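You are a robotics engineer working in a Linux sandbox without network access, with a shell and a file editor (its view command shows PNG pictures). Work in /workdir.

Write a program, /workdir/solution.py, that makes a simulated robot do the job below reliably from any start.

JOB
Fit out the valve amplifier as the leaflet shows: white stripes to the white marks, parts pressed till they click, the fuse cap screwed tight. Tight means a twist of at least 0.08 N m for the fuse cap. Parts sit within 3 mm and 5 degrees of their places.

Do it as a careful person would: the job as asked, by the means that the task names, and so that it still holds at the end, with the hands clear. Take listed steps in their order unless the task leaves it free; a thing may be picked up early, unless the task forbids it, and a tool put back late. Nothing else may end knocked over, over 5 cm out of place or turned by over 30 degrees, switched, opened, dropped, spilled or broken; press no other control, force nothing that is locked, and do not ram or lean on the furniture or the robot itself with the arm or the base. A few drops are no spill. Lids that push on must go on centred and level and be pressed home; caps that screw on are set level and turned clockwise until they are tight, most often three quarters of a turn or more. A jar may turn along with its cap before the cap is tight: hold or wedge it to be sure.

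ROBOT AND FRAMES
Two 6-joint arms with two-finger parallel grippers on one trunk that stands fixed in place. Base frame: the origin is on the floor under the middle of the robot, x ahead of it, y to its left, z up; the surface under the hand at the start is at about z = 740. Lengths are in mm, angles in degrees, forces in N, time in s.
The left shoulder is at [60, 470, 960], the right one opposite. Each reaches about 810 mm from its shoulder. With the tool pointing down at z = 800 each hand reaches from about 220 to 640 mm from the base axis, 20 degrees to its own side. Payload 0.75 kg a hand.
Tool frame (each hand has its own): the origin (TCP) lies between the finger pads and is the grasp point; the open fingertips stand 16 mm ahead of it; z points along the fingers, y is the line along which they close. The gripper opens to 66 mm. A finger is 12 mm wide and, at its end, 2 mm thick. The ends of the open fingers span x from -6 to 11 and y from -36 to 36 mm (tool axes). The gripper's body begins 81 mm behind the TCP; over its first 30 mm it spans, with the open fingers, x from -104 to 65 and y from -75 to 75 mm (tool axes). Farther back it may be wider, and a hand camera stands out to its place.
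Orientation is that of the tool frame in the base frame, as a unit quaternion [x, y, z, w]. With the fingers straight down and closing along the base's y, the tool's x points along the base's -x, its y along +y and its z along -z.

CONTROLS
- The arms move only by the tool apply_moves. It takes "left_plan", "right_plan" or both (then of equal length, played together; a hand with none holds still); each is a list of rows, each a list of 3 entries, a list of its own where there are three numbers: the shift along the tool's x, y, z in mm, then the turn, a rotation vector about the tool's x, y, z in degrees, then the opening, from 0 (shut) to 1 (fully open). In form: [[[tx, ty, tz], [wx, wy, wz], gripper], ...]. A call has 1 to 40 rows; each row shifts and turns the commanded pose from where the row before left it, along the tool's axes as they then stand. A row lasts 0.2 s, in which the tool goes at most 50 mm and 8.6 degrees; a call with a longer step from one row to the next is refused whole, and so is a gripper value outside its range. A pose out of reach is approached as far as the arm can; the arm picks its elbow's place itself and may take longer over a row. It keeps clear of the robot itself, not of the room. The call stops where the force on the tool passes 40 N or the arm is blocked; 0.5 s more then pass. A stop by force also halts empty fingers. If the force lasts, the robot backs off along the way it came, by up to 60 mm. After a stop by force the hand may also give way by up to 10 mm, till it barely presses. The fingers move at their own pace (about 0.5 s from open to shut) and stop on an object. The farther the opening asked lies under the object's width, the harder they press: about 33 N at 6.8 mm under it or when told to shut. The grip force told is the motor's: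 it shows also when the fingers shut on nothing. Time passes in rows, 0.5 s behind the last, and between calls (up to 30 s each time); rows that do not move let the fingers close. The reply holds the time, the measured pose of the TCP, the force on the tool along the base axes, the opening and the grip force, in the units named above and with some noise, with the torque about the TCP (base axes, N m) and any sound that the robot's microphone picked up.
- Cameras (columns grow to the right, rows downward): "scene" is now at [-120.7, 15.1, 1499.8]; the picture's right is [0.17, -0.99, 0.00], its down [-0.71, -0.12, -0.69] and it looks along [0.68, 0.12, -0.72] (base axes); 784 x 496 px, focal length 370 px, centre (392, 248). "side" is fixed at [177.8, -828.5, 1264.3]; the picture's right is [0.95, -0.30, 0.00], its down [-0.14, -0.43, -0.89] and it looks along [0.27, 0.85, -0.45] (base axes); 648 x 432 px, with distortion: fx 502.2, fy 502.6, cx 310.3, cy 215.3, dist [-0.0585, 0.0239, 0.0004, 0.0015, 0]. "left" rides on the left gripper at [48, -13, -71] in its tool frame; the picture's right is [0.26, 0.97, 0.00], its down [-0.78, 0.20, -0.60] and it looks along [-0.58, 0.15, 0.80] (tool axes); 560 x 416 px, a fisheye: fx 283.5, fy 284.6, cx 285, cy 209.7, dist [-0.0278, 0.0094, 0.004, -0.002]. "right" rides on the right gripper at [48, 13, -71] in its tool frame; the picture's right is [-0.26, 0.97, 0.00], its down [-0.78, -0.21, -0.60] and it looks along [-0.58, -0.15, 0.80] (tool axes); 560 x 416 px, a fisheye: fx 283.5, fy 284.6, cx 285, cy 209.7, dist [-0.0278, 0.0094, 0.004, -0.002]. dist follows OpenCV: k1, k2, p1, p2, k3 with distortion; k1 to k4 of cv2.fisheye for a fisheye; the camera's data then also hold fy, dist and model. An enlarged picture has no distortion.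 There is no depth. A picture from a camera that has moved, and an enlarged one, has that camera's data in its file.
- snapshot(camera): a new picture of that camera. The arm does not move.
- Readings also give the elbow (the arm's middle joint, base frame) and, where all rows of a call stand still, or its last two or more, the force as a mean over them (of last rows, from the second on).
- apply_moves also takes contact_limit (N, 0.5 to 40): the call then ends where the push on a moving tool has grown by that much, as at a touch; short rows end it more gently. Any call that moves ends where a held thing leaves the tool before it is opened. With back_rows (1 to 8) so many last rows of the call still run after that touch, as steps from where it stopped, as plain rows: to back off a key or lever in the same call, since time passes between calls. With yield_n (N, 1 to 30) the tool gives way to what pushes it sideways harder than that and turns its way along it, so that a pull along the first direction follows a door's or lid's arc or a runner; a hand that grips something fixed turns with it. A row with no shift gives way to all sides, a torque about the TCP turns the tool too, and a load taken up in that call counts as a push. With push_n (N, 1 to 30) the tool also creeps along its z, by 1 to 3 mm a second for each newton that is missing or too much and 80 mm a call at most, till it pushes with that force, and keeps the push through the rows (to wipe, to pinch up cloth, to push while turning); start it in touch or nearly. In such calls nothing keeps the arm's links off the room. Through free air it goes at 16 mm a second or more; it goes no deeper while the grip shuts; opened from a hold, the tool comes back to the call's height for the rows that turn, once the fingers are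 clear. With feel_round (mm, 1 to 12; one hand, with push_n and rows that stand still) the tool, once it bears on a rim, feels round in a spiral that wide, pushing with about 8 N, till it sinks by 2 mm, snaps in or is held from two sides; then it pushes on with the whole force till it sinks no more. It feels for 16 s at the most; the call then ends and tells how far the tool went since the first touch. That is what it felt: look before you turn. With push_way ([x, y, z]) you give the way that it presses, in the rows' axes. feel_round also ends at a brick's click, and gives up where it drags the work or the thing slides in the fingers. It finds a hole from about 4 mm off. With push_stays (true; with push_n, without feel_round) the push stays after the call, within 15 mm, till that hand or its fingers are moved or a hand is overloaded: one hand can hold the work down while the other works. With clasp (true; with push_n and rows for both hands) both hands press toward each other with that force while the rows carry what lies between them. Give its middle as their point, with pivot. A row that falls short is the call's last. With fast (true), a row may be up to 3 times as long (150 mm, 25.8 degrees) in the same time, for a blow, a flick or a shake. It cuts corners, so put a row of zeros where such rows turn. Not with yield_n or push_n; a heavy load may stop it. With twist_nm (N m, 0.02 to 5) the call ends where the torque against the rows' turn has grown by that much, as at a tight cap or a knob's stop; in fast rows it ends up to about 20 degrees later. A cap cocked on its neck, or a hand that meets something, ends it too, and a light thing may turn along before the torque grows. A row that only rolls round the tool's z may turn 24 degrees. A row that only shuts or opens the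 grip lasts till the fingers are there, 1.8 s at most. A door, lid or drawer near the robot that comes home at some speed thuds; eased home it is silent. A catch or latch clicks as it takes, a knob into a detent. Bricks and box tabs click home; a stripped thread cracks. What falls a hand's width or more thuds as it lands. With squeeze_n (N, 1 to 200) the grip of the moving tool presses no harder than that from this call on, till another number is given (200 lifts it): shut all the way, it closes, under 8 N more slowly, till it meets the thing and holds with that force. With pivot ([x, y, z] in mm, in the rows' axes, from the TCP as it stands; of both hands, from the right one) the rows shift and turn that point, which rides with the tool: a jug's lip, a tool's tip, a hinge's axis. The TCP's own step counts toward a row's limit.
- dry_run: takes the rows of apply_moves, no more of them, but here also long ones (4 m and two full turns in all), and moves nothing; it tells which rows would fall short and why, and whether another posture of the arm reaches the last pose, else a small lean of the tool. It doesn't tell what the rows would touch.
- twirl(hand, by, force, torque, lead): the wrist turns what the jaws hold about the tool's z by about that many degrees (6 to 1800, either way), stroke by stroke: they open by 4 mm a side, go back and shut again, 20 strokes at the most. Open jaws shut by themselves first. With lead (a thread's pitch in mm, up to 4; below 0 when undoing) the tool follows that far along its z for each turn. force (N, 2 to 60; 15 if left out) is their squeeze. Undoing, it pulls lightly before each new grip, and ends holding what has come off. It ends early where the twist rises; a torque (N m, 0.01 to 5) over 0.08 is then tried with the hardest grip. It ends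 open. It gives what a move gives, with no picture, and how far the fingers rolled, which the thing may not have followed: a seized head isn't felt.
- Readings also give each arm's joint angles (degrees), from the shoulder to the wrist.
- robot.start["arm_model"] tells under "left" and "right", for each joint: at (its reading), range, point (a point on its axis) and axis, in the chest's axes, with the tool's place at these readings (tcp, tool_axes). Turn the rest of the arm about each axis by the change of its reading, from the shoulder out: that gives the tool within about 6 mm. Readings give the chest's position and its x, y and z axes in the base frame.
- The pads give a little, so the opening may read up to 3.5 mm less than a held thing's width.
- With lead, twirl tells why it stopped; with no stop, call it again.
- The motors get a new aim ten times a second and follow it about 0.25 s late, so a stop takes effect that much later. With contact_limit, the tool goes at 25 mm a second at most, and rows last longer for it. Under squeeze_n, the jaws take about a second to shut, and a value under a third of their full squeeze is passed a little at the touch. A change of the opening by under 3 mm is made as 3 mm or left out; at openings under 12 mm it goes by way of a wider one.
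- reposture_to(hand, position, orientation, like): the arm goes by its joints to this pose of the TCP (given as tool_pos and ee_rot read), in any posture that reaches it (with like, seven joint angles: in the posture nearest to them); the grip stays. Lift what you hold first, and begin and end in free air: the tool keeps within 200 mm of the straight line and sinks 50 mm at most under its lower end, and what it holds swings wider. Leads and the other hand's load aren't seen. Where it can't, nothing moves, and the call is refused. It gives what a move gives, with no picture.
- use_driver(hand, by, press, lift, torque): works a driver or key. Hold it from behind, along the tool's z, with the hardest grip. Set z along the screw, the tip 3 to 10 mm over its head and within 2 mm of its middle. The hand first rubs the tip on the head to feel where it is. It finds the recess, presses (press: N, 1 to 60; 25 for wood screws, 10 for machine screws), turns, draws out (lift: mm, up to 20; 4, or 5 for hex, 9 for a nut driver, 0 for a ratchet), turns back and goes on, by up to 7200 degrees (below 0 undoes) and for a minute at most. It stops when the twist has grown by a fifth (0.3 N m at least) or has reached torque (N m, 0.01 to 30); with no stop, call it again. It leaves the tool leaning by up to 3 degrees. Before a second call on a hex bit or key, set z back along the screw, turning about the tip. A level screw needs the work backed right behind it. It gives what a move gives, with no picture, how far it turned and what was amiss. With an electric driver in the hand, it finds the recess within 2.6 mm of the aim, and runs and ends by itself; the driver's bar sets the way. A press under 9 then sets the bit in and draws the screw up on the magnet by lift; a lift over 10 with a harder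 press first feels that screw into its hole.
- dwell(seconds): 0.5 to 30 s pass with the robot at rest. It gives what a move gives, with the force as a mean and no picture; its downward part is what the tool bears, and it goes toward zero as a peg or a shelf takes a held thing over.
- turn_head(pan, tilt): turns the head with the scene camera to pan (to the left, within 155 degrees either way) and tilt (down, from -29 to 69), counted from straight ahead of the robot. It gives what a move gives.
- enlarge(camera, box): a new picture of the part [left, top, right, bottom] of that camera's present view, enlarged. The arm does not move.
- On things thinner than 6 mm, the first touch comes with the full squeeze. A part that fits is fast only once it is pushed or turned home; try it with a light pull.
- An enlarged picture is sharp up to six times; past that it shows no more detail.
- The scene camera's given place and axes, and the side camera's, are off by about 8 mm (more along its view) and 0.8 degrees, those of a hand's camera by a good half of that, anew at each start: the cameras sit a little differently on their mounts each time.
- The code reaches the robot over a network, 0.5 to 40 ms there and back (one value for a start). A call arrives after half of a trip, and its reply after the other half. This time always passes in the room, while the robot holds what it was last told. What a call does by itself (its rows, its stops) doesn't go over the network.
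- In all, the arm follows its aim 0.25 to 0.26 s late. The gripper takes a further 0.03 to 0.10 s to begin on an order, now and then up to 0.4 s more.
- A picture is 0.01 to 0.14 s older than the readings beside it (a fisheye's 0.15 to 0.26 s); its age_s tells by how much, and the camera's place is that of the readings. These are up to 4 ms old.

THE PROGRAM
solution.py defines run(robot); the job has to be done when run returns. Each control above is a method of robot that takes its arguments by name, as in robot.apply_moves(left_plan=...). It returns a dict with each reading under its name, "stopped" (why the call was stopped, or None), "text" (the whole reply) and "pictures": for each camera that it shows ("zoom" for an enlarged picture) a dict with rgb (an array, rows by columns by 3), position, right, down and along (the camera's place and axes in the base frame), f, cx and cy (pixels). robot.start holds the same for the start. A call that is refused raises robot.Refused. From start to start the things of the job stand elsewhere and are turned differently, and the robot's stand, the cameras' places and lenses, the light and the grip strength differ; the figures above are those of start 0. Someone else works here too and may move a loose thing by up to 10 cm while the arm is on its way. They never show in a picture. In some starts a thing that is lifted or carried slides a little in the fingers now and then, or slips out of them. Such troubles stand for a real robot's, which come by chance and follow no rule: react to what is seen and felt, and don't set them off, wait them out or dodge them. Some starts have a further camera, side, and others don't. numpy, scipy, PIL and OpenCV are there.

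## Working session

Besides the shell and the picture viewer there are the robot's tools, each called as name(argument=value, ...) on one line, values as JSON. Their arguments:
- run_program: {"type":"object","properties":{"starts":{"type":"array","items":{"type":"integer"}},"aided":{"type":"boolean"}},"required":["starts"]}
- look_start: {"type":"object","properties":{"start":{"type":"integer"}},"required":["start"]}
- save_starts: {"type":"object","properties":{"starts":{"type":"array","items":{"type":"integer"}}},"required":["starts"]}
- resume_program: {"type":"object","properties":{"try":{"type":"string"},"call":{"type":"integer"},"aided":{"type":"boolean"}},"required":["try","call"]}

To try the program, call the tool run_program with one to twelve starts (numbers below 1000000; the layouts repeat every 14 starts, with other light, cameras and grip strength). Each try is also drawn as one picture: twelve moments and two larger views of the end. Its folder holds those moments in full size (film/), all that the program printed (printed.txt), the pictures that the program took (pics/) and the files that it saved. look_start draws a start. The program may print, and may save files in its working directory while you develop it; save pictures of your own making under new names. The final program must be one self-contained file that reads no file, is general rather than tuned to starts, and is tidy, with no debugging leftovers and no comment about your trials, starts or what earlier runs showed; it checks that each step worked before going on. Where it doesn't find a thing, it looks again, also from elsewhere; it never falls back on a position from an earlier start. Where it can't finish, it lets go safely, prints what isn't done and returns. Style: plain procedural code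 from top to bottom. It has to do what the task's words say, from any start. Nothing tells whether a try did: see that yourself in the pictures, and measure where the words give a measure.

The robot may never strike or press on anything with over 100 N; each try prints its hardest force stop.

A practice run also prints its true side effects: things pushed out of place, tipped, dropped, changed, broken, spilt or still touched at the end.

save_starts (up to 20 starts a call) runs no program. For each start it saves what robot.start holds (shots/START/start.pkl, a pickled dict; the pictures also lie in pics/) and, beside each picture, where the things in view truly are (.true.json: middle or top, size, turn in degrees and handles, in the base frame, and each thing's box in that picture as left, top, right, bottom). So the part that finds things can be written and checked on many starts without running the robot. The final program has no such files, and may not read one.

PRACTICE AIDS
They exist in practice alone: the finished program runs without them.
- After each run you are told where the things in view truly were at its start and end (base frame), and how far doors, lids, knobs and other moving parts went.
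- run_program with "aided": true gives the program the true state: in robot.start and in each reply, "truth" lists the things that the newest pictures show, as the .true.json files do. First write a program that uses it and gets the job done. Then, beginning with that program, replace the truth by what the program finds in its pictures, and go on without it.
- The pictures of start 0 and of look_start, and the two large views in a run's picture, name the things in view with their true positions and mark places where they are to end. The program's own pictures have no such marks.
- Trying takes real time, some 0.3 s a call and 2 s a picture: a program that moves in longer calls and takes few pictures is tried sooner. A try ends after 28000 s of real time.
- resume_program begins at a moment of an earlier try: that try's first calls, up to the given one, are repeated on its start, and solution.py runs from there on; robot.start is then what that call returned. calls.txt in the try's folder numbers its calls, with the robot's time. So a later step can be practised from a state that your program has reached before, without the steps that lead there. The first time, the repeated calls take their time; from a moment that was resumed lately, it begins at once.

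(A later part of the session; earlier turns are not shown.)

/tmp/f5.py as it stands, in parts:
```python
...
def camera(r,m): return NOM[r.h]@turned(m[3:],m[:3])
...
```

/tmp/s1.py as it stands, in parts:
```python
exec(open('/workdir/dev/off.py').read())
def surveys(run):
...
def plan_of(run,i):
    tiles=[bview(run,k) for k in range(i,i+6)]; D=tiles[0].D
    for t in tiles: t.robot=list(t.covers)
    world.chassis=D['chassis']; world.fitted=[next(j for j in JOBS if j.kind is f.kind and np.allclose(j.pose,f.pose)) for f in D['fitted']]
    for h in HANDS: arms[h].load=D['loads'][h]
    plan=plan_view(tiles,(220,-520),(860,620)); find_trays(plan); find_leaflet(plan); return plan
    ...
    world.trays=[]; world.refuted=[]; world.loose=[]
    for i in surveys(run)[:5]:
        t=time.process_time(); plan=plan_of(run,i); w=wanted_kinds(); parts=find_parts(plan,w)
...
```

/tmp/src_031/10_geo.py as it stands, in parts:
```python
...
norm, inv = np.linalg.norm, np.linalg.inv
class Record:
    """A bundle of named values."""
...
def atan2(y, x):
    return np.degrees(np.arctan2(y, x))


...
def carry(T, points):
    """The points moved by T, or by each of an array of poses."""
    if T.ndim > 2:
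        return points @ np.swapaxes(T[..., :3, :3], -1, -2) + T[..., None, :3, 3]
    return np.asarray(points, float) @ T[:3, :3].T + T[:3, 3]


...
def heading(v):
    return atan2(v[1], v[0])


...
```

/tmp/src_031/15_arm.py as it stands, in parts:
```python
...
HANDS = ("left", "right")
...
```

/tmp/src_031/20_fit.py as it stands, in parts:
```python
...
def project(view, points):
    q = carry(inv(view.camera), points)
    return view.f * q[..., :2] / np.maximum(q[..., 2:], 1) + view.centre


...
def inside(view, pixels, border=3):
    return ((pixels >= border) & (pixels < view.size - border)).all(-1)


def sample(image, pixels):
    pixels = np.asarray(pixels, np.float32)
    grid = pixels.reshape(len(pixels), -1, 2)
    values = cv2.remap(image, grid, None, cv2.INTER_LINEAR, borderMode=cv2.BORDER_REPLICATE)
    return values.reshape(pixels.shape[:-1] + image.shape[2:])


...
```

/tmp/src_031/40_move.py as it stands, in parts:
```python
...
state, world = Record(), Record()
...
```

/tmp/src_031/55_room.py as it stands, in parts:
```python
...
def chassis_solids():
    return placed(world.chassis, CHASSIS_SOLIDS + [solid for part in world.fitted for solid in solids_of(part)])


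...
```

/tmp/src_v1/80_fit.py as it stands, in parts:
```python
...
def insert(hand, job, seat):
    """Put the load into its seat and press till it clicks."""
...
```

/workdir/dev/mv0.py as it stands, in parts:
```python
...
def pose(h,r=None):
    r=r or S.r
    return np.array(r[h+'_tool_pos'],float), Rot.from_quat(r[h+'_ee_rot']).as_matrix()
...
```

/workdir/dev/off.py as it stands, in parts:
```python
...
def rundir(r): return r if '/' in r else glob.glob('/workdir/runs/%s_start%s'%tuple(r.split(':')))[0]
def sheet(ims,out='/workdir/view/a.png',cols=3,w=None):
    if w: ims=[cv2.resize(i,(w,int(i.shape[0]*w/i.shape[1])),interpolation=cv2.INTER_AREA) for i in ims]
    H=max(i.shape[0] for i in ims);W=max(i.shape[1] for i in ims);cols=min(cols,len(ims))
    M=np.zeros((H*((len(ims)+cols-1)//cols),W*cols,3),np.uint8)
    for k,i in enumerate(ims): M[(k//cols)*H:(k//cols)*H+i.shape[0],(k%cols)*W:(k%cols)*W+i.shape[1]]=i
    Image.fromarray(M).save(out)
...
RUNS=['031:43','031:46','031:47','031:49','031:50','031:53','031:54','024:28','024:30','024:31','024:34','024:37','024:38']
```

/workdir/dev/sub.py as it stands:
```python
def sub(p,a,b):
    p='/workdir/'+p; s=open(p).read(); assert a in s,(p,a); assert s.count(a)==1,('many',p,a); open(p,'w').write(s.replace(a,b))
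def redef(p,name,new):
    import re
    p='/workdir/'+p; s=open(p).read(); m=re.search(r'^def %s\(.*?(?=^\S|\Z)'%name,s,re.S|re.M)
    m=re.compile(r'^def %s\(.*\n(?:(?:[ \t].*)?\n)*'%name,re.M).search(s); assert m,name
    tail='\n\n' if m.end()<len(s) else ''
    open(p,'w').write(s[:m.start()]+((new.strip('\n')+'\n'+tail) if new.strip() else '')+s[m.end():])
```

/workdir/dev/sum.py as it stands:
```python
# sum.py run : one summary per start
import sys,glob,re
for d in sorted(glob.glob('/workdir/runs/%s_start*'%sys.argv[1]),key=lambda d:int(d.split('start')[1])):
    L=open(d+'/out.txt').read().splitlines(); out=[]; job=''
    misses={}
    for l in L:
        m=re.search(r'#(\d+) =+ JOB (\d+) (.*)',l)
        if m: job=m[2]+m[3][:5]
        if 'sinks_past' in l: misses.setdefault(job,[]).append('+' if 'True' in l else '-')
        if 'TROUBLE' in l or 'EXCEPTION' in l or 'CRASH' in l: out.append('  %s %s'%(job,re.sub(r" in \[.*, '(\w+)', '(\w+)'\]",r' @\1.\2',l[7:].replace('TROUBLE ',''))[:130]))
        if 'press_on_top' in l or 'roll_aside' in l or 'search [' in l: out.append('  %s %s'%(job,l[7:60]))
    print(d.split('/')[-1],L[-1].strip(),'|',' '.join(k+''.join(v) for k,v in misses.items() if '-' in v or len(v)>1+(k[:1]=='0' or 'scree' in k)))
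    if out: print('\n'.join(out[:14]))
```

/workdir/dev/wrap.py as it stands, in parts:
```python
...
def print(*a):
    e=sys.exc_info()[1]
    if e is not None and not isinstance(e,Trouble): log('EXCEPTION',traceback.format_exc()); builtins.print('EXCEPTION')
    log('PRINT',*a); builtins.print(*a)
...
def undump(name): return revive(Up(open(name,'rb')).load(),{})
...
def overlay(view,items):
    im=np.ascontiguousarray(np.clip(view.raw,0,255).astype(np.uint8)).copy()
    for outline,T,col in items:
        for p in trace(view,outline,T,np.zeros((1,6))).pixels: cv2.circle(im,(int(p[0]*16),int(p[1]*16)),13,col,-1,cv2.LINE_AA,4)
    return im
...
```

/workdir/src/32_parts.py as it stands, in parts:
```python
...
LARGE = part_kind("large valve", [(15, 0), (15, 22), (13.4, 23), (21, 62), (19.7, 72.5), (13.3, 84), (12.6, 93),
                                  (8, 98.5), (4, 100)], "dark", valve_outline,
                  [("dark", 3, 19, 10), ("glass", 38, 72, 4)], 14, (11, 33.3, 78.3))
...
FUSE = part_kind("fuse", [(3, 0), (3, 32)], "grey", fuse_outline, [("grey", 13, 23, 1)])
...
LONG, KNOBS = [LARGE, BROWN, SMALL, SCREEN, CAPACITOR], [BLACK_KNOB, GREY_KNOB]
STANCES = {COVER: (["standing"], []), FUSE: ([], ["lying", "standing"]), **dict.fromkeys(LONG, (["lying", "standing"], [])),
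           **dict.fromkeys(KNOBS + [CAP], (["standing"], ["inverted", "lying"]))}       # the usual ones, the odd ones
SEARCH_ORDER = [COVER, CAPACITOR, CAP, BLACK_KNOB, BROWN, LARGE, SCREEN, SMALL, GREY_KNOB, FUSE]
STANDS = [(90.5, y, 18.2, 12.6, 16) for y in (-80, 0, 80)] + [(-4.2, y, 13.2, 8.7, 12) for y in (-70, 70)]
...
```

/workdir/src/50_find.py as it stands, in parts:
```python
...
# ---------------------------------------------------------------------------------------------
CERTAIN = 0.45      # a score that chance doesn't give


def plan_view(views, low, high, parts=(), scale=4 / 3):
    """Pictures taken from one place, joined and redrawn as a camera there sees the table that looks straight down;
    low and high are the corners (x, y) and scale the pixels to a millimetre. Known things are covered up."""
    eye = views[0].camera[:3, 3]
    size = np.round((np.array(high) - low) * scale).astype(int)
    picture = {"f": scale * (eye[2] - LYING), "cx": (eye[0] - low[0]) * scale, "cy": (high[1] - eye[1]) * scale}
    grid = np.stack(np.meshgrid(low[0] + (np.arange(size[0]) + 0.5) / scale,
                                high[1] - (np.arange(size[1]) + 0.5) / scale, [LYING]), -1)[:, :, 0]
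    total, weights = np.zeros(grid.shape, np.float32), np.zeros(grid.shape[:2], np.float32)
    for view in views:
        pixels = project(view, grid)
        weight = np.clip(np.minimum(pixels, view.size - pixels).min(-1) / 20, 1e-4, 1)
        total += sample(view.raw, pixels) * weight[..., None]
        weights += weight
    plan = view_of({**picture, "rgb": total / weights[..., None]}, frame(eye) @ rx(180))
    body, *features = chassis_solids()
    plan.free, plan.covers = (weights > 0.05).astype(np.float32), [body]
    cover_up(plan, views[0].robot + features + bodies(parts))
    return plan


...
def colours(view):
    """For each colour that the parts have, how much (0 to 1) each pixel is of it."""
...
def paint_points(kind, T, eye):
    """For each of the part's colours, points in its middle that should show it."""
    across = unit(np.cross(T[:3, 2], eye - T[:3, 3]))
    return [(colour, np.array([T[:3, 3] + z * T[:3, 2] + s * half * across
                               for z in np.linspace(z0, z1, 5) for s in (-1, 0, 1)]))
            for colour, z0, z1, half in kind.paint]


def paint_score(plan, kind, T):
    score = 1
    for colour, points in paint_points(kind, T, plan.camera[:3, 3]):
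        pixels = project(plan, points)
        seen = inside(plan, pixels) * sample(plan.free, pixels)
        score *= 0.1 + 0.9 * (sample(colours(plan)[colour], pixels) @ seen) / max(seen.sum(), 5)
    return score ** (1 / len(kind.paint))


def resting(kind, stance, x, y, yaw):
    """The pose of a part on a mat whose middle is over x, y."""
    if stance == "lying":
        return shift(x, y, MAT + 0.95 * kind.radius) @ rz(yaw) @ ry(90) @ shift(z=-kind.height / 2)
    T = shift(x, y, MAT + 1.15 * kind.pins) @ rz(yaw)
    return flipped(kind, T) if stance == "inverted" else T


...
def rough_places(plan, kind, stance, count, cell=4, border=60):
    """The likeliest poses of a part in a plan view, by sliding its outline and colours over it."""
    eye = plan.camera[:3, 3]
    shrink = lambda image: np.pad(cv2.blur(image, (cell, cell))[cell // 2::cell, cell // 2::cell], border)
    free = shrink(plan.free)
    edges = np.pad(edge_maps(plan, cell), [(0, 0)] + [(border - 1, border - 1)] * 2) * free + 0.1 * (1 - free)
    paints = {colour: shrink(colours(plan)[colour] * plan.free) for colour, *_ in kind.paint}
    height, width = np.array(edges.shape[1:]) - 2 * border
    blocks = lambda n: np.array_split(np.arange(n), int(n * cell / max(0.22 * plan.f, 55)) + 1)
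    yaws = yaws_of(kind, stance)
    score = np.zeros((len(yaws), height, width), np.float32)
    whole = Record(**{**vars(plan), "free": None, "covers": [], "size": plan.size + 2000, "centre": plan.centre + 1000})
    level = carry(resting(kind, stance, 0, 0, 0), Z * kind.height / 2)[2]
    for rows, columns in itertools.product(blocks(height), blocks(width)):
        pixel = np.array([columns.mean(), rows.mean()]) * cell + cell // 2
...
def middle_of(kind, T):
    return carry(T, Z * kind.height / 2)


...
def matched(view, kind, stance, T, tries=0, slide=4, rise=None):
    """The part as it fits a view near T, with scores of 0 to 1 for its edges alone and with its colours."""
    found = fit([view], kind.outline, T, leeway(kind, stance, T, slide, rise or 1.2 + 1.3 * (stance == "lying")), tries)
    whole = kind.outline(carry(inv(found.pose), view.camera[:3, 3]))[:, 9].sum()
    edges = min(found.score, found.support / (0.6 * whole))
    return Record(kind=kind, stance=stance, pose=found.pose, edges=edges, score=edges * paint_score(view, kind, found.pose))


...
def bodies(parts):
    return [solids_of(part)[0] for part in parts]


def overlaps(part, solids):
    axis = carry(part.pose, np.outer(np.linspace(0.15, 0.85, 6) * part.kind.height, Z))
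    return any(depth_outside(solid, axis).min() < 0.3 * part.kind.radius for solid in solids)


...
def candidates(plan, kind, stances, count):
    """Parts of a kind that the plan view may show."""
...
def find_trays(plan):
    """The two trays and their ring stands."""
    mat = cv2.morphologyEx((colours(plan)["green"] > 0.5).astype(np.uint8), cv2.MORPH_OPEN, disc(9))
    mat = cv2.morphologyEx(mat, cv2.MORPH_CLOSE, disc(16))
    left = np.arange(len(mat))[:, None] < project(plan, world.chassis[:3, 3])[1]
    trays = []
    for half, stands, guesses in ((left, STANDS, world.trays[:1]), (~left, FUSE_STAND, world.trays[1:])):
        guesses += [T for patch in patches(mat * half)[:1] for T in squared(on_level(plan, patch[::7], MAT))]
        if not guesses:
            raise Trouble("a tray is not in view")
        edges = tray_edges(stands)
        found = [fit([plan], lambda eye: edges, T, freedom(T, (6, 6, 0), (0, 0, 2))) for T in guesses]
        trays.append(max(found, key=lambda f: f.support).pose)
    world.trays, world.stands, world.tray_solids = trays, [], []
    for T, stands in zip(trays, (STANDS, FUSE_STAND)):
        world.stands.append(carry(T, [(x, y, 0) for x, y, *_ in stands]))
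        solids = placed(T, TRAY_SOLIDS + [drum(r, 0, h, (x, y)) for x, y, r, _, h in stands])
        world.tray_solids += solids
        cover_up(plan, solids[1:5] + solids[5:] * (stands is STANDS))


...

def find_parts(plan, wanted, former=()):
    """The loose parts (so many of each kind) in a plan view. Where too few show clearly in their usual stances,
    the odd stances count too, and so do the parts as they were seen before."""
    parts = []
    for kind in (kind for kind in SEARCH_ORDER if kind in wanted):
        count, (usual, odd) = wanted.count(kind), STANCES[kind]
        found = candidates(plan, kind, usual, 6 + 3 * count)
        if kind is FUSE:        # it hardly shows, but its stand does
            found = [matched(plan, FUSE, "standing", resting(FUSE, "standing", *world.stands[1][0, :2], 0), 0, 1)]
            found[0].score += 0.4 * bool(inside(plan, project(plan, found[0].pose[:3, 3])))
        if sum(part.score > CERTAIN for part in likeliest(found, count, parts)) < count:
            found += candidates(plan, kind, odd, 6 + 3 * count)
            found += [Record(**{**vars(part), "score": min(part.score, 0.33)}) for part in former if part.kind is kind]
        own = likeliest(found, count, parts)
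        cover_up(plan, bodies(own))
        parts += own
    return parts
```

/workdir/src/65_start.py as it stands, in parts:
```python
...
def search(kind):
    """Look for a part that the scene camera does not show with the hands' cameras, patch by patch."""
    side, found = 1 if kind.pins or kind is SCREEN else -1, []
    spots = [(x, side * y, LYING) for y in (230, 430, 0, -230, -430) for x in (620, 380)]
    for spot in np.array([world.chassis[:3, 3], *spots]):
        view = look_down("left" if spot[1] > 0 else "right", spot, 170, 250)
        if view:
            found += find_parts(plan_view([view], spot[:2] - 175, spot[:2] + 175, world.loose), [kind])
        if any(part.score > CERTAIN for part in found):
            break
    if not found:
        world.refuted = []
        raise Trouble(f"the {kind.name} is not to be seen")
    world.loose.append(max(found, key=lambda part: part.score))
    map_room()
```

View /workdir/view/a.png

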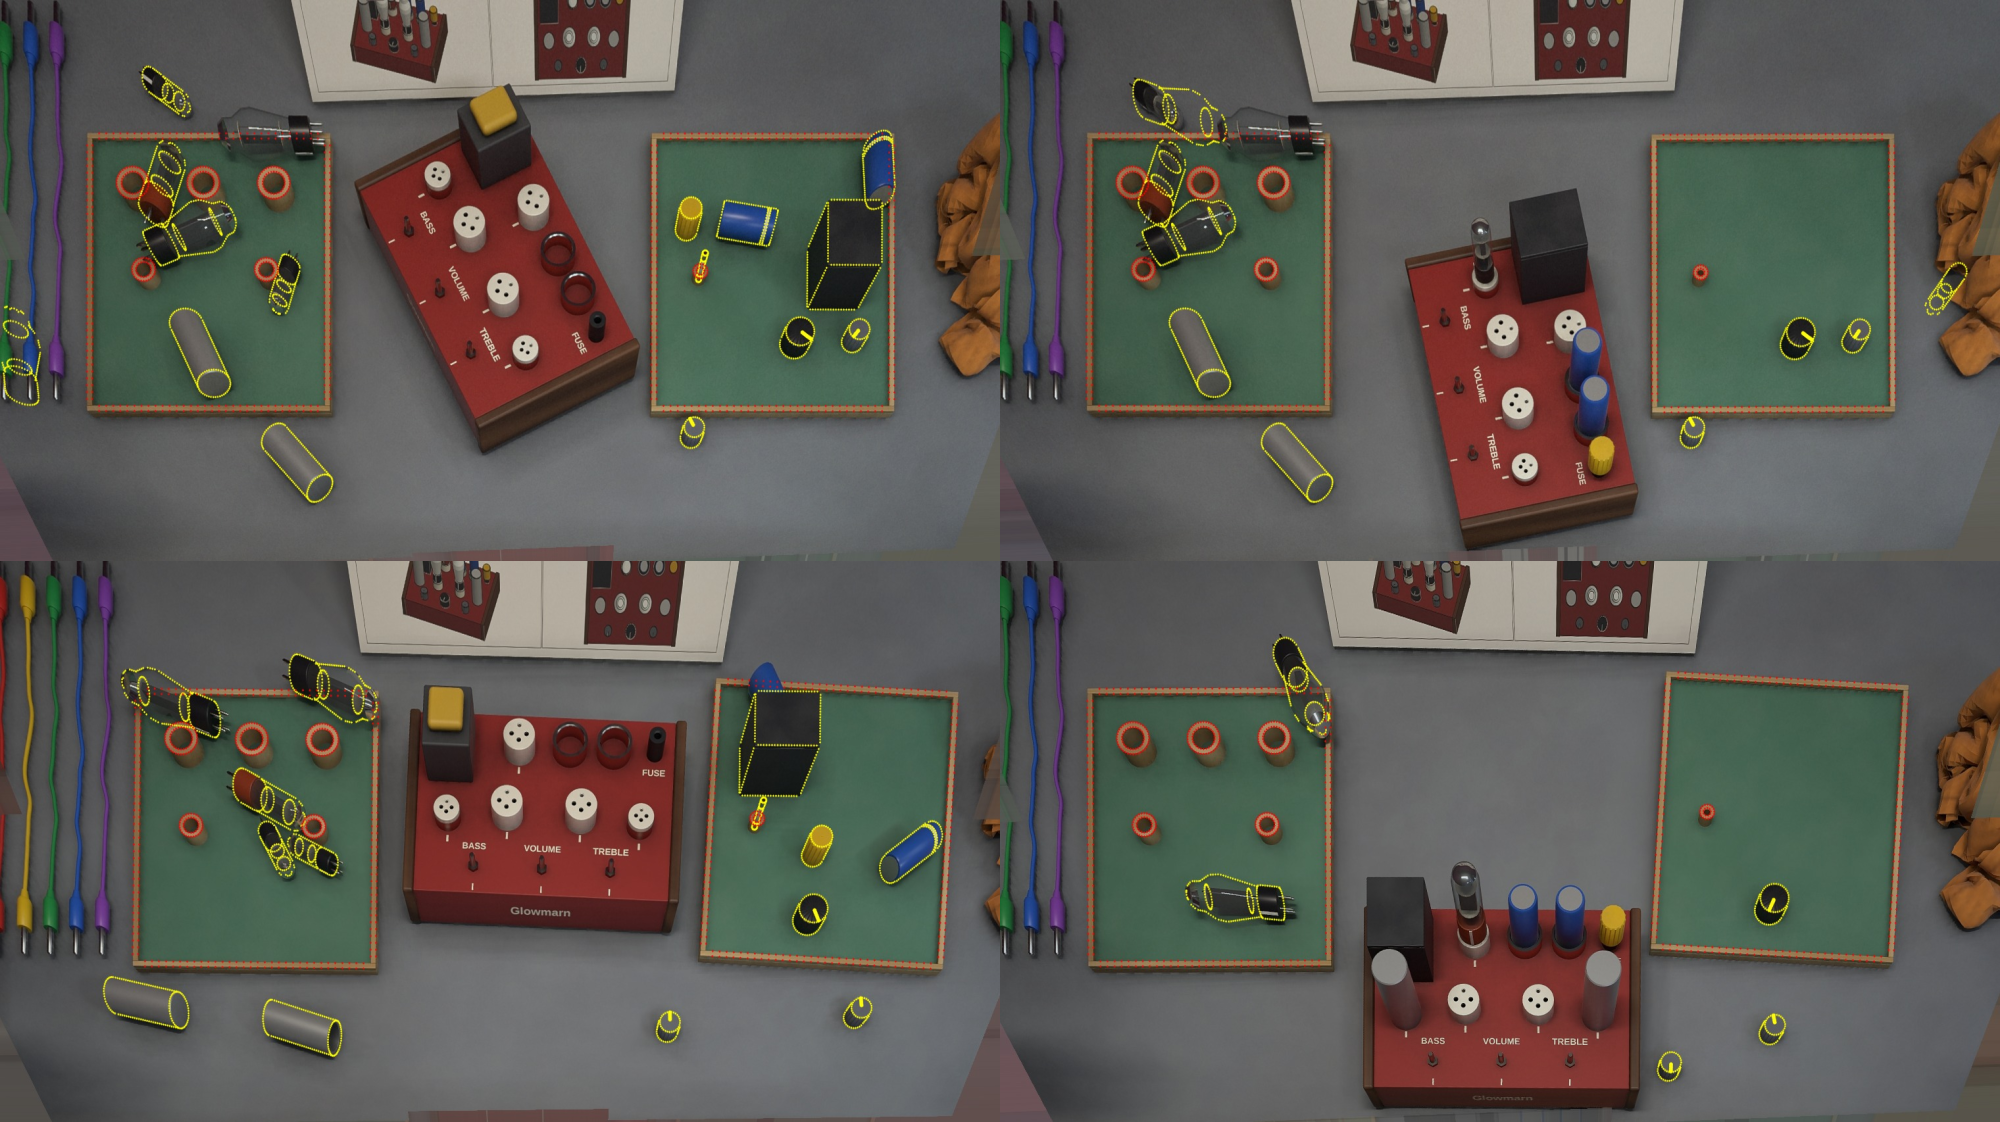

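```bash
cd /workdir; cat > /tmp/s2.py <<'EOF'
__name__='x'; exec(open('/tmp/s1.py').read())
world.trays=[]; world.refuted=[]; world.loose=[]
plan=plan_of('031:47',18)
for yaw in (80,90,100):
    p=matched(plan,LARGE,'lying',resting(LARGE,'lying',710,305,yaw),5,8)
    print(yaw,p.edges,p.score,middle_of(LARGE,p.pose),heading(p.pose[:3,2]))
    for c,pts in paint_points(LARGE,p.pose,plan.camera[:3,3]):
        px=project(plan,pts); print(c,(10*sample(colours(plan)[c],px)).round(),sample(plan.free,px).round())
print([middle_of(LARGE,T)[:2].round() for T in rough_places(plan,LARGE,'lying',12)])
c=project(plan,middle_of(LARGE,p.pose)).astype(int); fr=plan.free.copy()
im=overlay(plan,[(LARGE.outline,p.pose,(255,255,0))]); im2=(plan.raw*(0.5+0.5*fr[...,None])).clip(0,255).astype(np.uint8)
sheet([cv2.resize(np.rot90(i[c[1]-110:c[1]+110,c[0]-70:c[0]+70]),None,fx=3,fy=3) for i in (im,im2)])
EOF
python /tmp/s2.py
```

```text
80 0.5800949982414021 0.34200293482066935 [697.9 314.1 766.7] 98.20061866350271
dark [ 5. 10. 10.  4. 10. 10.  1. 10. 10.  7. 10. 10.  4. 10. 10.] [1. 0. 1. 1. 0. 1. 1. 0. 1. 1. 0. 1. 1. 0. 1.]
glass [10.  9.  0. 10. 10.  1. 10. 10.  2. 10. 10.  7.  9. 10. 10.] [0. 0. 1. 0. 0. 1. 0. 0. 1. 0. 0. 1. 0. 0. 1.]
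90 0.5761036657573176 0.3522472642422601 [697.8 314.2 766.8] 98.54425961658727
dark [ 5. 10. 10.  4. 10. 10.  1. 10. 10.  7. 10. 10.  4. 10. 10.] [1. 0. 1. 1. 0. 1. 1. 0. 1. 1. 0. 1. 1. 0. 1.]
glass [10.  9.  0. 10. 10.  2. 10. 10.  3. 10. 10.  7.  9. 10. 10.] [0. 0. 1. 0. 0. 1. 0. 0. 1. 0. 0. 1. 0. 0. 1.]
100 0.579812326275855 0.35508567121929646 [697.8 314.2 766.8] 98.94604221975737
dark [ 5. 10. 10.  4. 10. 10.  2. 10. 10.  7. 10. 10.  4. 10. 10.] [1. 0. 1. 1. 0. 1. 1. 0. 1. 1. 0. 1. 1. 0. 1.]
glass [10. 10.  0. 10. 10.  2. 10. 10.  3. 10. 10.  8.  9. 10. 10.] [0. 0. 1. 0. 0. 1. 0. 0. 1. 0. 0. 1. 0. 0. 1.]
[array([586., 398.]), array([ 506., -279.]), array([ 485., -317.]), array([ 432., -273.]), array([595., 460.]), array([ 506., -294.]), array([571., 392.]), array([601., 407.]), array([ 450., -252.]), array([ 562., -365.]), array([ 429., -294.]), array([533., 416.])]
```

View /workdir/view/a.png

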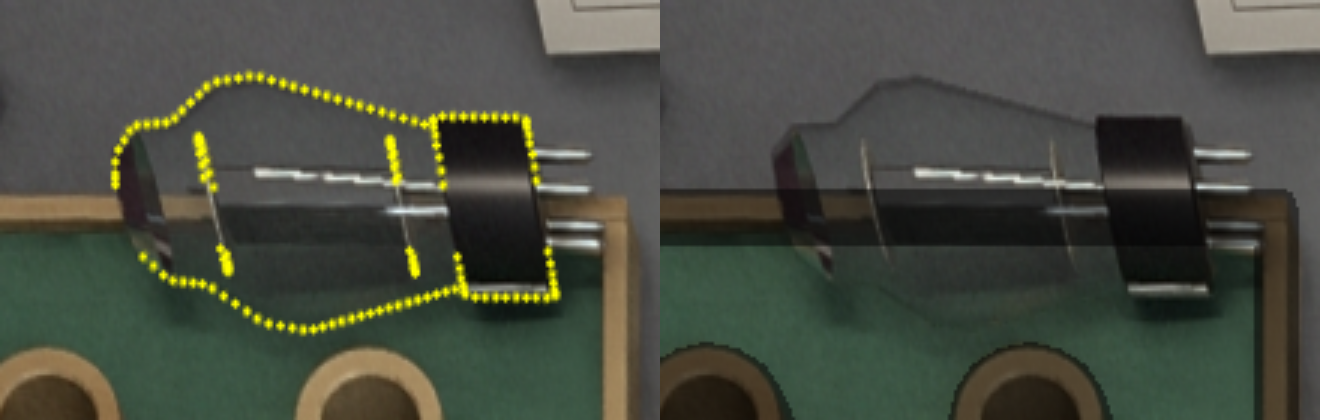

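```bash
cd /workdir; cat > /tmp/ed4.py <<'EOF'
import sys; sys.path.insert(0,'/workdir/dev')
from sub import *
F='src/50_find.py'
redef(F,'cover_up','''
def cover_up(plan, solids, left=0):
    """Leave the solids' places in a plan view out of the search: wholly, or with some left, for edges only."""
    covered = np.zeros(plan.free.shape, np.uint8)
    for solid in solids:
        if (solid.points[:, 2] < plan.camera[2, 3] - 20).all():
            corners = cv2.convexHull(np.round(project(plan, solid.points)).astype(np.int32))
            cv2.fillConvexPoly(covered, corners, 1)
            cv2.polylines(covered, [corners], True, 1, 4)
    plan.free[covered > 0] *= left
''')
sub(F,"seen = inside(plan, pixels) * sample(plan.free, pixels)","seen = inside(plan, pixels) & (sample(plan.free, pixels) > 0.1)")
sub(F,"    free = shrink(plan.free)\n","    free = shrink(np.floor(plan.free))\n")
sub(F,"shrink(colours(plan)[colour] * plan.free)","shrink(colours(plan)[colour] * np.ceil(plan.free))")
sub(F,"cover_up(plan, solids[1:5] + solids[5:] * (stands is STANDS))","cover_up(plan, solids[1:5] + solids[5:] * (stands is STANDS), 0.4)")
sub(F,'''CERTAIN = 0.45      # a score that chance doesn't give


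''','')
redef(F,'likeliest','''
def likeliest(found, wanted, others):
    """The best candidates, so many of each kind, that overlap neither each other, nor some other parts, nor the
    chassis. One counts for less where a hand has failed to find its like."""
    taken, wanted, kept = chassis_solids() + bodies(others), list(wanted), []
    failures = lambda part: sum(other.kind is part.kind and overlaps(part, bodies([other])) for other in world.refuted)
    found = [Record(**{**vars(part), "score": part.score * 0.55 ** failures(part)}) for part in found]
    for part in sorted(found, key=lambda part: -part.score):
        if part.kind in wanted and part.score > 0.2 and not overlaps(part, taken + bodies(kept)):
            wanted.remove(part.kind)
            kept.append(part)
    return kept


def is_clear(part):
    """Whether a part's score is one that chance doesn't give."""
    return part.score > (0.38 if part.kind in LONG else 0.55)
''')
redef(F,'find_parts','''
def find_parts(plan, wanted, former=()):
    """The loose parts (so many of each kind) in a plan view: first those that show clearly in their usual stances,
    then the best of the rest, in any stance or as they were seen before."""
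    parts, wanted, doubtful = [], list(wanted), []
    for kind in [kind for kind in SEARCH_ORDER if kind in wanted]:
        found = candidates(plan, kind, STANCES[kind][0], 6 + 3 * wanted.count(kind))
        if kind is FUSE:        # it hardly shows, but its stand does
            found = [matched(plan, FUSE, "standing", resting(FUSE, "standing", *world.stands[1][0, :2], 0), 0, 1)]
            found[0].score += 0.45 * inside(plan, project(plan, found[0].pose[:3, 3]))
        doubtful += found
        for part in filter(is_clear, likeliest(found, wanted, parts)):
            cover_up(plan, bodies([part]))
            wanted.remove(kind)
            parts.append(part)
    for kind in set(wanted):
        doubtful += candidates(plan, kind, sum(STANCES[kind], []), 9)
    doubtful += [Record(**{**vars(part), "score": min(part.score, 0.33)}) for part in former]
    return parts + likeliest(doubtful, wanted, parts)
''')
sub('src/65_start.py','if any(part.score > CERTAIN for part in found):','if any(map(is_clear, found)):')
EOF
python /tmp/ed4.py; export OMP_NUM_THREADS=1 OPENBLAS_NUM_THREADS=1
sed -i 's/surveys(run)\[:5\]/surveys(run)[1:6:2]/' /tmp/s1.py
(python /tmp/s1.py 031:43 031:47 031:49 024:28 024:30 024:31 > /tmp/o1.txt 2>&1 &) ; python /tmp/s1.py 031:50 031:53 031:54 024:34 024:37 024:38 > /tmp/o2.txt 2>&1; sleep 45; cat /tmp/o1.txt /tmp/o2.txt | sed 's/([-0-9,]*)//g'
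```

```text
031:43 26 18s 15 of 15 leaf 1 trans/s84 capac/l85 capac/l66 fuse /s83 black/s80 brown/l49 large/l53 large/l39 scree/l63 scree/l61 small/l65 small/l51 grey /s81 grey /s75 fuse/s86
031:43 170 9s 5 of 5 leaf 1 black/s78 large/l53 large/l52 grey /s80 grey /s75
031:47 25 17s 15 of 15 leaf 1 trans/s80 capac/l87 capac/l46 fuse /s84 black/s71 brown/l51 large/l48 large/l47 scree/l59 scree/l57 small/l64 small/l56 grey /s80 grey /s77 fuse/s88
031:47 130 9s 7 of 7 leaf 1 black/s71 large/l52 large/l47 scree/l76 scree/l61 grey /s80 grey /s77
031:49 26 19s 15 of 15 leaf 1 trans/s84 capac/l91 capac/l78 fuse /s84 black/s79 brown/l53 large/l51 large/l49 scree/l72 scree/l59 small/l67 small/l57 grey /s79 grey /s73 fuse/s87
031:49 42 20s 15 of 15 leaf 1 trans/s89 capac/l92 capac/l77 fuse /s84 black/s79 brown/l54 large/l52 large/l49 scree/l72 scree/l58 small/l67 small/l57 grey /s82 grey /s79 fuse/s88
031:49 117 15s 10 of 10 leaf 1 black/s79 brown/l54 large/l52 large/l50 scree/l71 scree/l58 small/l67 small/l56 grey /s81 grey /s79
024:28 25 25s 15 of 15 leaf 1 trans/s86 capac/l90 capac/l82 fuse /s84 black/s81 brown/l58 large/l60 large/l57 scree/l66 scree/l55 small/l68 small/l50 grey /s80 grey /s78 fuse/s89
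024:28 78 11s 8 of 8 leaf 1 black/s81 brown/l58 large/l59 large/l56 scree/l66 scree/l55 grey /s81 grey /s79
024:28 95 14s 9 of 9 leaf 1 black/s81 brown/l53 large/l60 large/l55 scree/l67 scree/l56 small/l50 grey /s81 grey /s79
024:30 25 28s 15 of 15 leaf 1 trans/s88 capac/l76 capac/l74 fuse /s84 black/s80 brown/l50 large/l59 large/l56 scree/l74 scree/l65 small/l65 small/l60 grey /s77 grey /s75 fuse/s84
024:30 58 18s 10 of 10 leaf 1 black/s80 brown/l50 large/l59 large/l57 scree/l72 scree/l64 small/l65 small/l59 grey /s78 grey /s75
024:30 81 20s 11 of 11 leaf 1 black/s80 brown/l51 large/l60 large/l56 scree/l72 scree/l65 small/l65 small/l60 grey /s78 grey /s75 capac/l21
024:31 25 30s 15 of 15 leaf 1 trans/s80 capac/l84 capac/l67 fuse /s62 black/s77 brown/s54 large/l61 large/l51 scree/l82 scree/l67 small/l66 small/l47 grey /s77 grey /s75 fuse/s83
024:31 86 11s 7 of 7 leaf 1 black/s77 large/l62 large/l60 scree/l83 scree/l68 grey /s76 grey /s76
024:31 101 14s 8 of 8 leaf 1 black/s77 brown/l61 large/l62 large/l58 scree/l84 scree/l66 grey /s77 grey /s75
031:49 93 17s 11 of 11 leaf 1 capac/l87 black/s79 brown/l59 large/l54 large/l48 scree/l72 scree/l57 small/l71 small/l57 grey /s81 grey /s79
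031:50 26 19s 14 of 15 leaf 1 trans/s88 capac/l73 fuse /s86 black/s72 brown/l57 large/l60 large/l60 scree/l61 scree/l55 small/l60 small/l56 grey /s80 grey /s79 fuse/s87
031:50 100 15s 10 of 10 leaf 1 black/s73 brown/l56 large/l61 large/l57 scree/l61 scree/l61 small/l53 small/l52 grey /s80 grey /s79
031:53 27 17s 15 of 15 leaf 1 trans/s89 capac/l87 capac/l69 fuse /s84 black/s60 brown/l53 large/l69 large/l52 scree/l74 scree/l72 small/l62 small/l56 grey /s81 grey /s80 fuse/s88
031:53 179 8s 5 of 5 leaf 1 black/s60 large/l61 large/l48 grey /s82 grey /s81
031:53 239 3s 1 of 1 leaf 1 grey /s82
031:54 25 18s 15 of 15 leaf 1 trans/s78 capac/l86 capac/l75 fuse /s84 black/s71 brown/l56 large/l56 large/l55 scree/l82 scree/l54 small/l66 small/l63 grey /s78 grey /s77 fuse/s82
031:54 212 3s 2 of 2 leaf 1 grey /s78 grey /s75
024:34 26 27s 15 of 15 leaf 1 trans/s82 capac/l80 capac/l76 fuse /s82 black/s74 brown/l45 large/l56 large/l50 scree/l79 scree/l69 small/l68 small/l57 grey /s82 grey /s78 fuse/s85
024:34 46 17s 13 of 13 leaf 1 capac/l82 capac/l76 fuse /s82 black/s74 brown/l46 large/l56 large/l52 scree/l80 scree/l70 small/l69 small/l58 grey /s82 grey /s79
024:34 83 16s 9 of 9 leaf 1 black/s74 brown/l45 large/l56 large/l52 scree/l80 scree/l71 small/l69 grey /s82 grey /s79
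024:37 25 25s 15 of 15 leaf 1 trans/s78 capac/l79 capac/l56 fuse /s83 black/s79 brown/l43 large/l63 large/l58 scree/l64 scree/l49 small/l61 small/l51 grey /s75 grey /s74 fuse/s84
024:37 57 17s 14 of 14 leaf 1 capac/l78 capac/l57 fuse /s83 black/s78 brown/l44 large/l63 large/l57 scree/l63 scree/l51 small/l62 small/l49 grey /s73 grey /s73 fuse/l49
024:37 91 18s 14 of 14 leaf 1 capac/l79 capac/l56 fuse /s83 black/s79 brown/l43 large/l65 large/l58 scree/l64 scree/l50 small/l60 small/l49 grey /s73 grey /s73 fuse/l51
024:38 25 29s 15 of 15 leaf 1 trans/s80 capac/l67 capac/l45 fuse /s86 black/s81 brown/l67 large/l63 large/l56 scree/l73 scree/l63 small/l73 small/l64 grey /s80 grey /s80 fuse/s74
024:38 82 14s 8 of 8 leaf 1 black/s81 brown/l67 large/l63 large/l56 scree/l73 scree/l63 grey /s80 grey /s80
024:38 97 17s 9 of 9 leaf 1 black/s81 brown/l67 large/l62 large/l56 scree/l72 scree/l62 small/l61 grey /s81 grey /s80
```

```bash
cd /workdir; python - <<'EOF'
import cv2,numpy as np
ims=[cv2.imread('/tmp/sv_024_%s.jpg'%a) for a in ('37_057','30_081')]
ims=[cv2.resize(i,(1000,int(1000*i.shape[0]/i.shape[1])),interpolation=cv2.INTER_AREA) for i in ims]
cv2.imwrite('view/a.png',np.hstack(ims))
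EOF
python dev/sum.py 024 | grep -A8 "start37\|start30" | cut -c1-150
```

```text
024_start30 1010.4 #608 END cpu 170.96 | 
  4capac #322 the capacitor does not go into its seat @seat_part.pass_rim
  4capac #422 the capacitor does not go into its seat @seat_part.pass_rim
  4capac #465 press_on_top []  cpu 0.4
  4capac #481 press_on_top []  cpu 0.4
  4capac #493 press_on_top []  cpu 0.3
  4capac #493 the capacitor does not go home @fit_part.fit_part
  4capac #504 the capacitor is not in its seat @fit_part.fit_part
  4capac #513 there is no grasp on the capacitor @take_long.pick_up
--
024_start37 625.4 #356 END cpu 154.32 | 
  1fuse #137 the fuse is not in its seat @fit_part.fit_part
  1fuse #167 the fuse is not to be seen @loose.search
  1fuse #198 the fuse is not to be seen @loose.search
  1fuse #229 the fuse is not to be seen @loose.search
  1fuse #260 the fuse is not to be seen @loose.search
  1fuse #291 the fuse is not to be seen @loose.search
  1fuse #322 the fuse is not to be seen @loose.search
  1fuse #353 the fuse is not to be seen @loose.search
```

View /workdir/view/a.png

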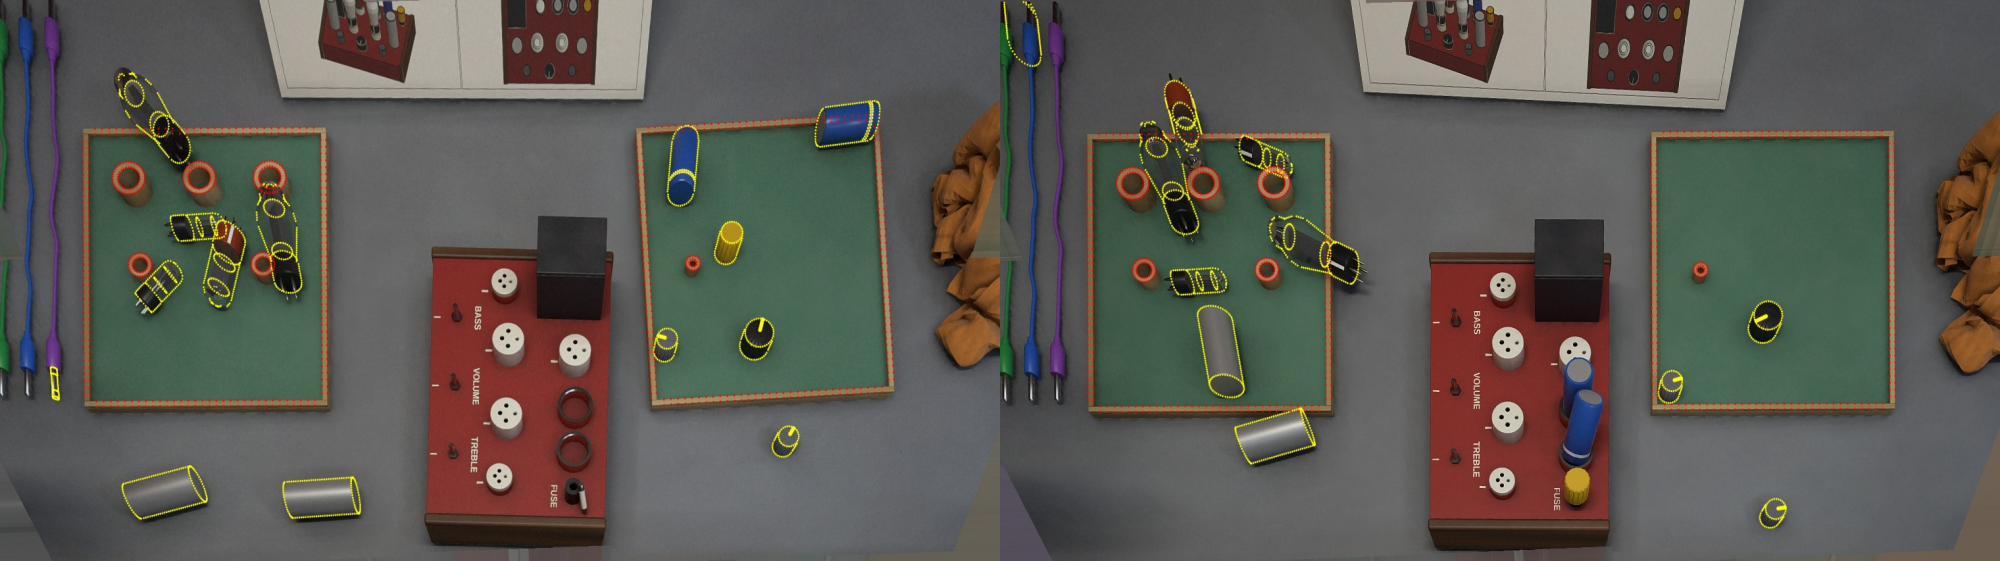

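```bash
cd /workdir; cat dev/mock.py; grep -h "show score\|stripe_turn\|find_stripe" runs/031_start43/out.txt | head -40 | cut -c1-170
```

```text
# offline run of the planning logic with ideal arms and eyes:  mock.py layout...
exec(open('/workdir/dev/off.py').read())
R=pickle.load(open('/tmp/near.pkl','rb'))
M=Record(clock=0.)
def rows_along(hand,path,pushes=None):
    arms[hand].goal=path[-1]; assert np.isfinite(path).all(); return [0]*len(path)
def play(plans,rest=1,**k):
    M.clock+=.5+.2*(rest+max(map(len,plans.values())))
    for h,rows in plans.items():
        a=arms[h]
        if rows: a.motors=a.goal
        if a.opening>0: a.width=a.opening
def reset_aim(h): pass
DUMMY=np.random.default_rng(0).integers(60,200,(64,64,3)).astype(np.uint8)
def look(camera,points):
    M.pics+=1; assert np.isfinite(points).all(); return view_of(dict(rgb=DUMMY,f=30,cx=32,cy=32),camera_pose(camera))
def fit(views,outline,T,tw,*a,**k): return Record(pose=T,score=.9,support=100,amounts=np.zeros(len(tw)),spread=np.eye(len(tw))*.01)
_ps,_st,_ec,_co=paint_score,stripe_turn,end_is_closed,close_on
def paint_score(v,k,T): _ps(v,k,T); M.flip+=1; return 1-1e-6*M.flip
def stripe_turn(s,*a):
    _st(s,*a); who=sys._getframe(2).f_code.co_name
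    if who=='look_over': return M.rng.uniform(0,360),1
    return 0,(1 if len(s)>1 else 0)
def end_is_closed(v,T): _ec(v,T); return M.rng.random()<.5
def close_on(hand,kind,T,width):
    arms[hand].width=width-1; return _co(hand,kind,T,width)
def survey(): park(*HANDS); map_room()
def check_chassis(): return 0
def hs(H): return 'z%.0f t%.0f'%(carry(H,PAD)[2],atan2(H[2,0],-H[2,2]))
def setup(s):
    W=pickle.load(open('/tmp/sv%d.pkl'%s,'rb')); world.chassis=W['chassis']; world.trays=W['trays']; world.fitted=[]; world.refuted=[]; world.backdrop=[block((775,900),(-140,260),(740,1040))]
    world.tray_solids=sum([placed(T,TRAY_SOLIDS+[drum(r,0,h,(x,y)) for x,y,r,_,h in st]) for T,st in zip(W['trays'],(STANDS,FUSE_STAND))],[])
    world.loose=[Record(kind=KINDS[n],stance=st,pose=shift(z=-d[2])@T) for s2,i,n,st,T,sc,e,d in R if s2==s]
    for h in HANDS: arms[h]=Record(offsets=np.zeros(7),motors=HOME[h],width=66,opening=66,load=None,mount=MOUNT[h],trim=np.zeros((2,6)),way=np.zeros(6))
    state.head=shift(-120,15,1500)@rz(-88)@rx(-137); state.heard=''; state.reading={'time':0}
    M.clock=M.pics=M.flip=0; M.rng=np.random.default_rng(s); map_room()
_pick_up,_ph=pick_up,plan_handover
def pick_up(*a):
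    o=_pick_up(*a); M.line+=' %s[%s %.0f]'%(o.hand[0],hs(o.hold),o.cost); return o
def plan_handover(*a):
    o=_ph(*a); M.line+=' >%s'%(o and '[%s %.0f]'%(hs(o.hold),o.cost)); return o
Trouble.__init__=lambda s,*a:Exception.__init__(s,*a)
_sd=set_down
def set_down(h,*a,**k):
    _sd(h,*a,**k); M.line+=' down%s'%world.loose[-1].pose[:2,3].round()
def press_home(*a): state.heard='snap'
def search(k): raise Trouble('unseen')
def one(s):
    setup(14+s%14); M.rng=np.random.default_rng(s); out='%d:'%s; t=time.time(); M.line=''
    draw_up(30); out+=M.line+' at %s'%d6(world.chassis)[[0,1,5]]
    for job in JOBS:
        M.line='\n   '+job.kind.name[:9]; t0=M.clock
        try:
            fit_part(job)
        except Trouble as e:
            if str(e)!='unseen': M.line+=' TROUBLE %s %s'%(e,[f.name for f in traceback.extract_tb(e.__traceback__)][2:])
            for h in HANDS: arms[h].load=None; arms[h].motors=HOME[h]
        if job not in world.fitted: world.fitted.append(job)
        map_room()
        if VERBOSE or 'TROUBLE' in M.line or 'down' in M.line or max([0]+[float(c) for c in re.findall(r' (\d+)\]',M.line)])>7: out+=M.line+' %.0fs'%(M.clock-t0)
    return out+'\n   robot %.0fs pics %d cpu %.0fs'%(M.clock,M.pics,time.time()-t)
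import re
VERBOSE='v' in sys.argv
if __name__=='__main__':
    from multiprocessing import Pool
    for l in Pool(2).imap(one,[int(a) for a in sys.argv[1:] if a!='v'] or range(14)): print(l)
  93.0 #48 stripe_turn [] (-135.9, 1, [(0.56, -135)]) cpu 0.0
 547.4 #300 stripe_turn [] (0.0, 0, [(0.0, 0), (0.0, 0)]) cpu 0.0
 554.6 #302   fit v84 scene show score 0.65 sup 35 moved [-1.7  0.2  2.6 -0.  -1.3 -0. ]
 554.6 #302 stripe_turn [] (98.5, 0, [(0.0, 0), (0.0, 0), (0.0, 0)]) cpu 0.0
 554.6 #302 stripe_turn [] (98.5, 0, [(0.0, 0), (0.0, 0), (0.0, 0)]) cpu 0.0
 564.9 #305   fit v85 scene show score 0.64 sup 38 moved [-2.5  2.1  1.6 -1.2 -0.3 -0. ]
 564.9 #305 stripe_turn [] (-174.5, 1, [(0.0, 0), (0.0, 0), (0.0, 0), (0.37, -175)]) cpu 0.0
 564.9 #305 find_stripe ['left', 1] True cpu 0.6
 596.3 #314 stripe_turn [] (0.0, 0, [(0.0, 0)]) cpu 0.0
 603.3 #316   fit v87 scene show score 0.77 sup 53 moved [ 1.5  0.4  1.9  0.2 -0.2 -0. ]
 603.3 #316 stripe_turn [] (3.8, 1, [(0.0, 0), (1.14, 4)]) cpu 0.0
 606.1 #318   fit v88 scene show score 0.72 sup 47 moved [ 0.4  2.4  2.3  0.  -0.5 -0. ]
 606.1 #318 stripe_turn [] (3.3, 2, [(0.0, 0), (1.14, 4), (0.95, 3)]) cpu 0.0
 606.1 #318 find_stripe ['right', 2] True cpu 0.5
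 656.3 #351 stripe_turn [] (16.0, 0, [(0.0, 0), (0.0, 0)]) cpu 0.0
 663.4 #353   fit v98 scene show score 0.82 sup 53 moved [-2.7 -0.3 -0.1  0.  -1.5  0. ]
 663.4 #353 stripe_turn [] (55.1, 1, [(0.0, 0), (0.0, 0), (0.52, 55)]) cpu 0.0
 663.4 #353 find_stripe ['left', 1] True cpu 0.3
 687.3 #365 stripe_turn [] (13.0, 0, [(0.0, 0), (0.0, 0)]) cpu 0.0
 693.0 #367   fit v101 scene show score 0.79 sup 43 moved [-2.2  0.3 -1.1  0.   0.9 -0. ]
 693.0 #367 stripe_turn [] (52.7, 1, [(0.0, 0), (0.0, 0), (0.58, 52)]) cpu 0.0
 693.0 #367 find_stripe ['left', 1] True cpu 0.3
 710.8 #376 stripe_turn [] (0.0, 0, [(0.0, 0)]) cpu 0.0
 713.4 #378   fit v103 scene show score 0.78 sup 52 moved [ 0.7  1.7  0.2 -0.2 -0.2  0. ]
 713.4 #378 stripe_turn [] (3.7, 1, [(0.0, 0), (1.03, 4)]) cpu 0.0
 716.0 #380   fit v104 scene show score 0.68 sup 46 moved [-0.7  1.2  0.1 -0.1 -0.4 -0. ]
 716.0 #380 stripe_turn [] (3.4, 2, [(0.0, 0), (1.03, 4), (0.88, 3)]) cpu 0.0
 716.0 #380 find_stripe ['right', 2] True cpu 0.5
 753.6 #407 stripe_turn [] (-39.3, 1, [(0.0, 0), (1.14, -39)]) cpu 0.0
 753.6 #407 find_stripe ['left', 1] True cpu 0.0
 775.0 #417 stripe_turn [] (0.0, 0, [(0.0, 0)]) cpu 0.0
 778.2 #419   fit v114 scene show score 0.72 sup 68 moved [ 3.3  4.3  3.2 -1.6 -0.8 -0. ]
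 778.2 #419 stripe_turn [] (-1.7, 1, [(0.0, 0), (0.79, -1)]) cpu 0.0
 781.0 #421   fit v115 scene show score 0.65 sup 62 moved [-1.7  2.5  2.9 -0.7 -0.2 -0. ]
 781.0 #421 stripe_turn [] (-2.1, 2, [(0.0, 0), (0.79, -1), (0.85, -2)]) cpu 0.0
 781.0 #421 find_stripe ['right', 2] True cpu 0.5
 826.8 #453   fit v124 scene show score 0.82 sup 67 moved [-5.5  0.2 -3.6  0.2  1.4  0. ]
 901.9 #508   fit v140 scene show score 0.86 sup 70 moved [-4.1 -0.4 -3.4 -0.3 -0.4 -0. ]
 976.1 #561 stripe_turn [] (0.0, 0, [(0.0, 0), (0.0, 0)]) cpu 0.0
 983.7 #563   fit v156 scene show score 0.70 sup 72 moved [-2.5 -0.4  0.9 -1.  -1.   0. ]
```

```bash
cd /workdir; for s in 43 47 49 50 53 54; do grep -h "show score\|find_stripe\|out of reach" runs/031_start$s/out.txt | awk -v s=$s '/show score/{v=v" "$4} /find_stripe/{ if ($5=="1]" && $6=="False") print s, "NOT SEEN", v; else if (last) print "   then", v, $6; last=($5=="1]" && $6=="False"); v=""} /TROUBLE/{print "   reach"}'; done
cat > /tmp/p1.py <<'EOF'
exec(open('/workdir/dev/off.py').read())
for run in RUNS[:7]:
    out=run
    for f in sorted(glob.glob(rundir(run)+'/v/*_show.pkl')):
        i=int(f[-12:-9]); D=undump(f[:-9]+'.pkl'); h=[h for h in HANDS if D['loads'][h]][0]; L=D['loads'][h]
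        if abs(L.pose[2,2])<0.7 and L.kind.pins:
            e=carry(inv(D['tools'][h]),D['camera'][:3,3]); out+=' %d:%d'%(i,atan2(e[1],e[2]))
    print(out)
EOF
python /tmp/p1.py
```

```text
43 NOT SEEN  v124 v140 v156 v157
   then  v159 v160 v161 v162 True
   reach
43 NOT SEEN  v190 v191
   then  v193 v194 v195 v196 True
49 NOT SEEN  v110 v111
   then  v113 v114 v115 v116 True
   reach
49 NOT SEEN  v153 v154
   then  v156 v157 v158 v159 True
   reach
49 NOT SEEN  v253 v254 v255
   then  v257 v258 True
50 NOT SEEN  v85 v86 v87
   then  v89 v90 v91 v92 True
   reach
53 NOT SEEN  v88 v89 v90
   then  v101 v102 v103 True
53 NOT SEEN  v143 v159 v175 v176
   then  v187 v188 v189 True
54 NOT SEEN  v102 v103
   then  v105 v106 v107 v108 v109 True
   reach
   reach
031:43 84:89 85:-43 98:-81 101:-88 156:90 157:44 178:89 190:90 191:44
031:46
031:47 82:88 85:44 87:7 88:50 104:-86 116:-93 117:-1 118:93 172:-92 173:0 174:92 188:-88 189:43
031:49 110:91 111:46 132:-89 153:91 154:47 175:-89 176:43 189:-87 190:43 237:-89 238:45 253:-89 254:45 255:89
031:50 85:91 86:-46 87:46 108:89 120:89 121:-44 133:89 134:-44 135:-89 179:89 180:-44 192:-92 193:0 194:92
031:53 88:-90 89:45 90:-45 101:-88 102:44 103:89 116:-96 128:89 129:-44 130:45 131:-89 175:90 176:45 187:91 188:0 189:-91 202:-86 203:43
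031:54 102:-91 103:-46 118:91 119:0 163:89 164:-44 176:82 177:-43 180:88 181:-43
```

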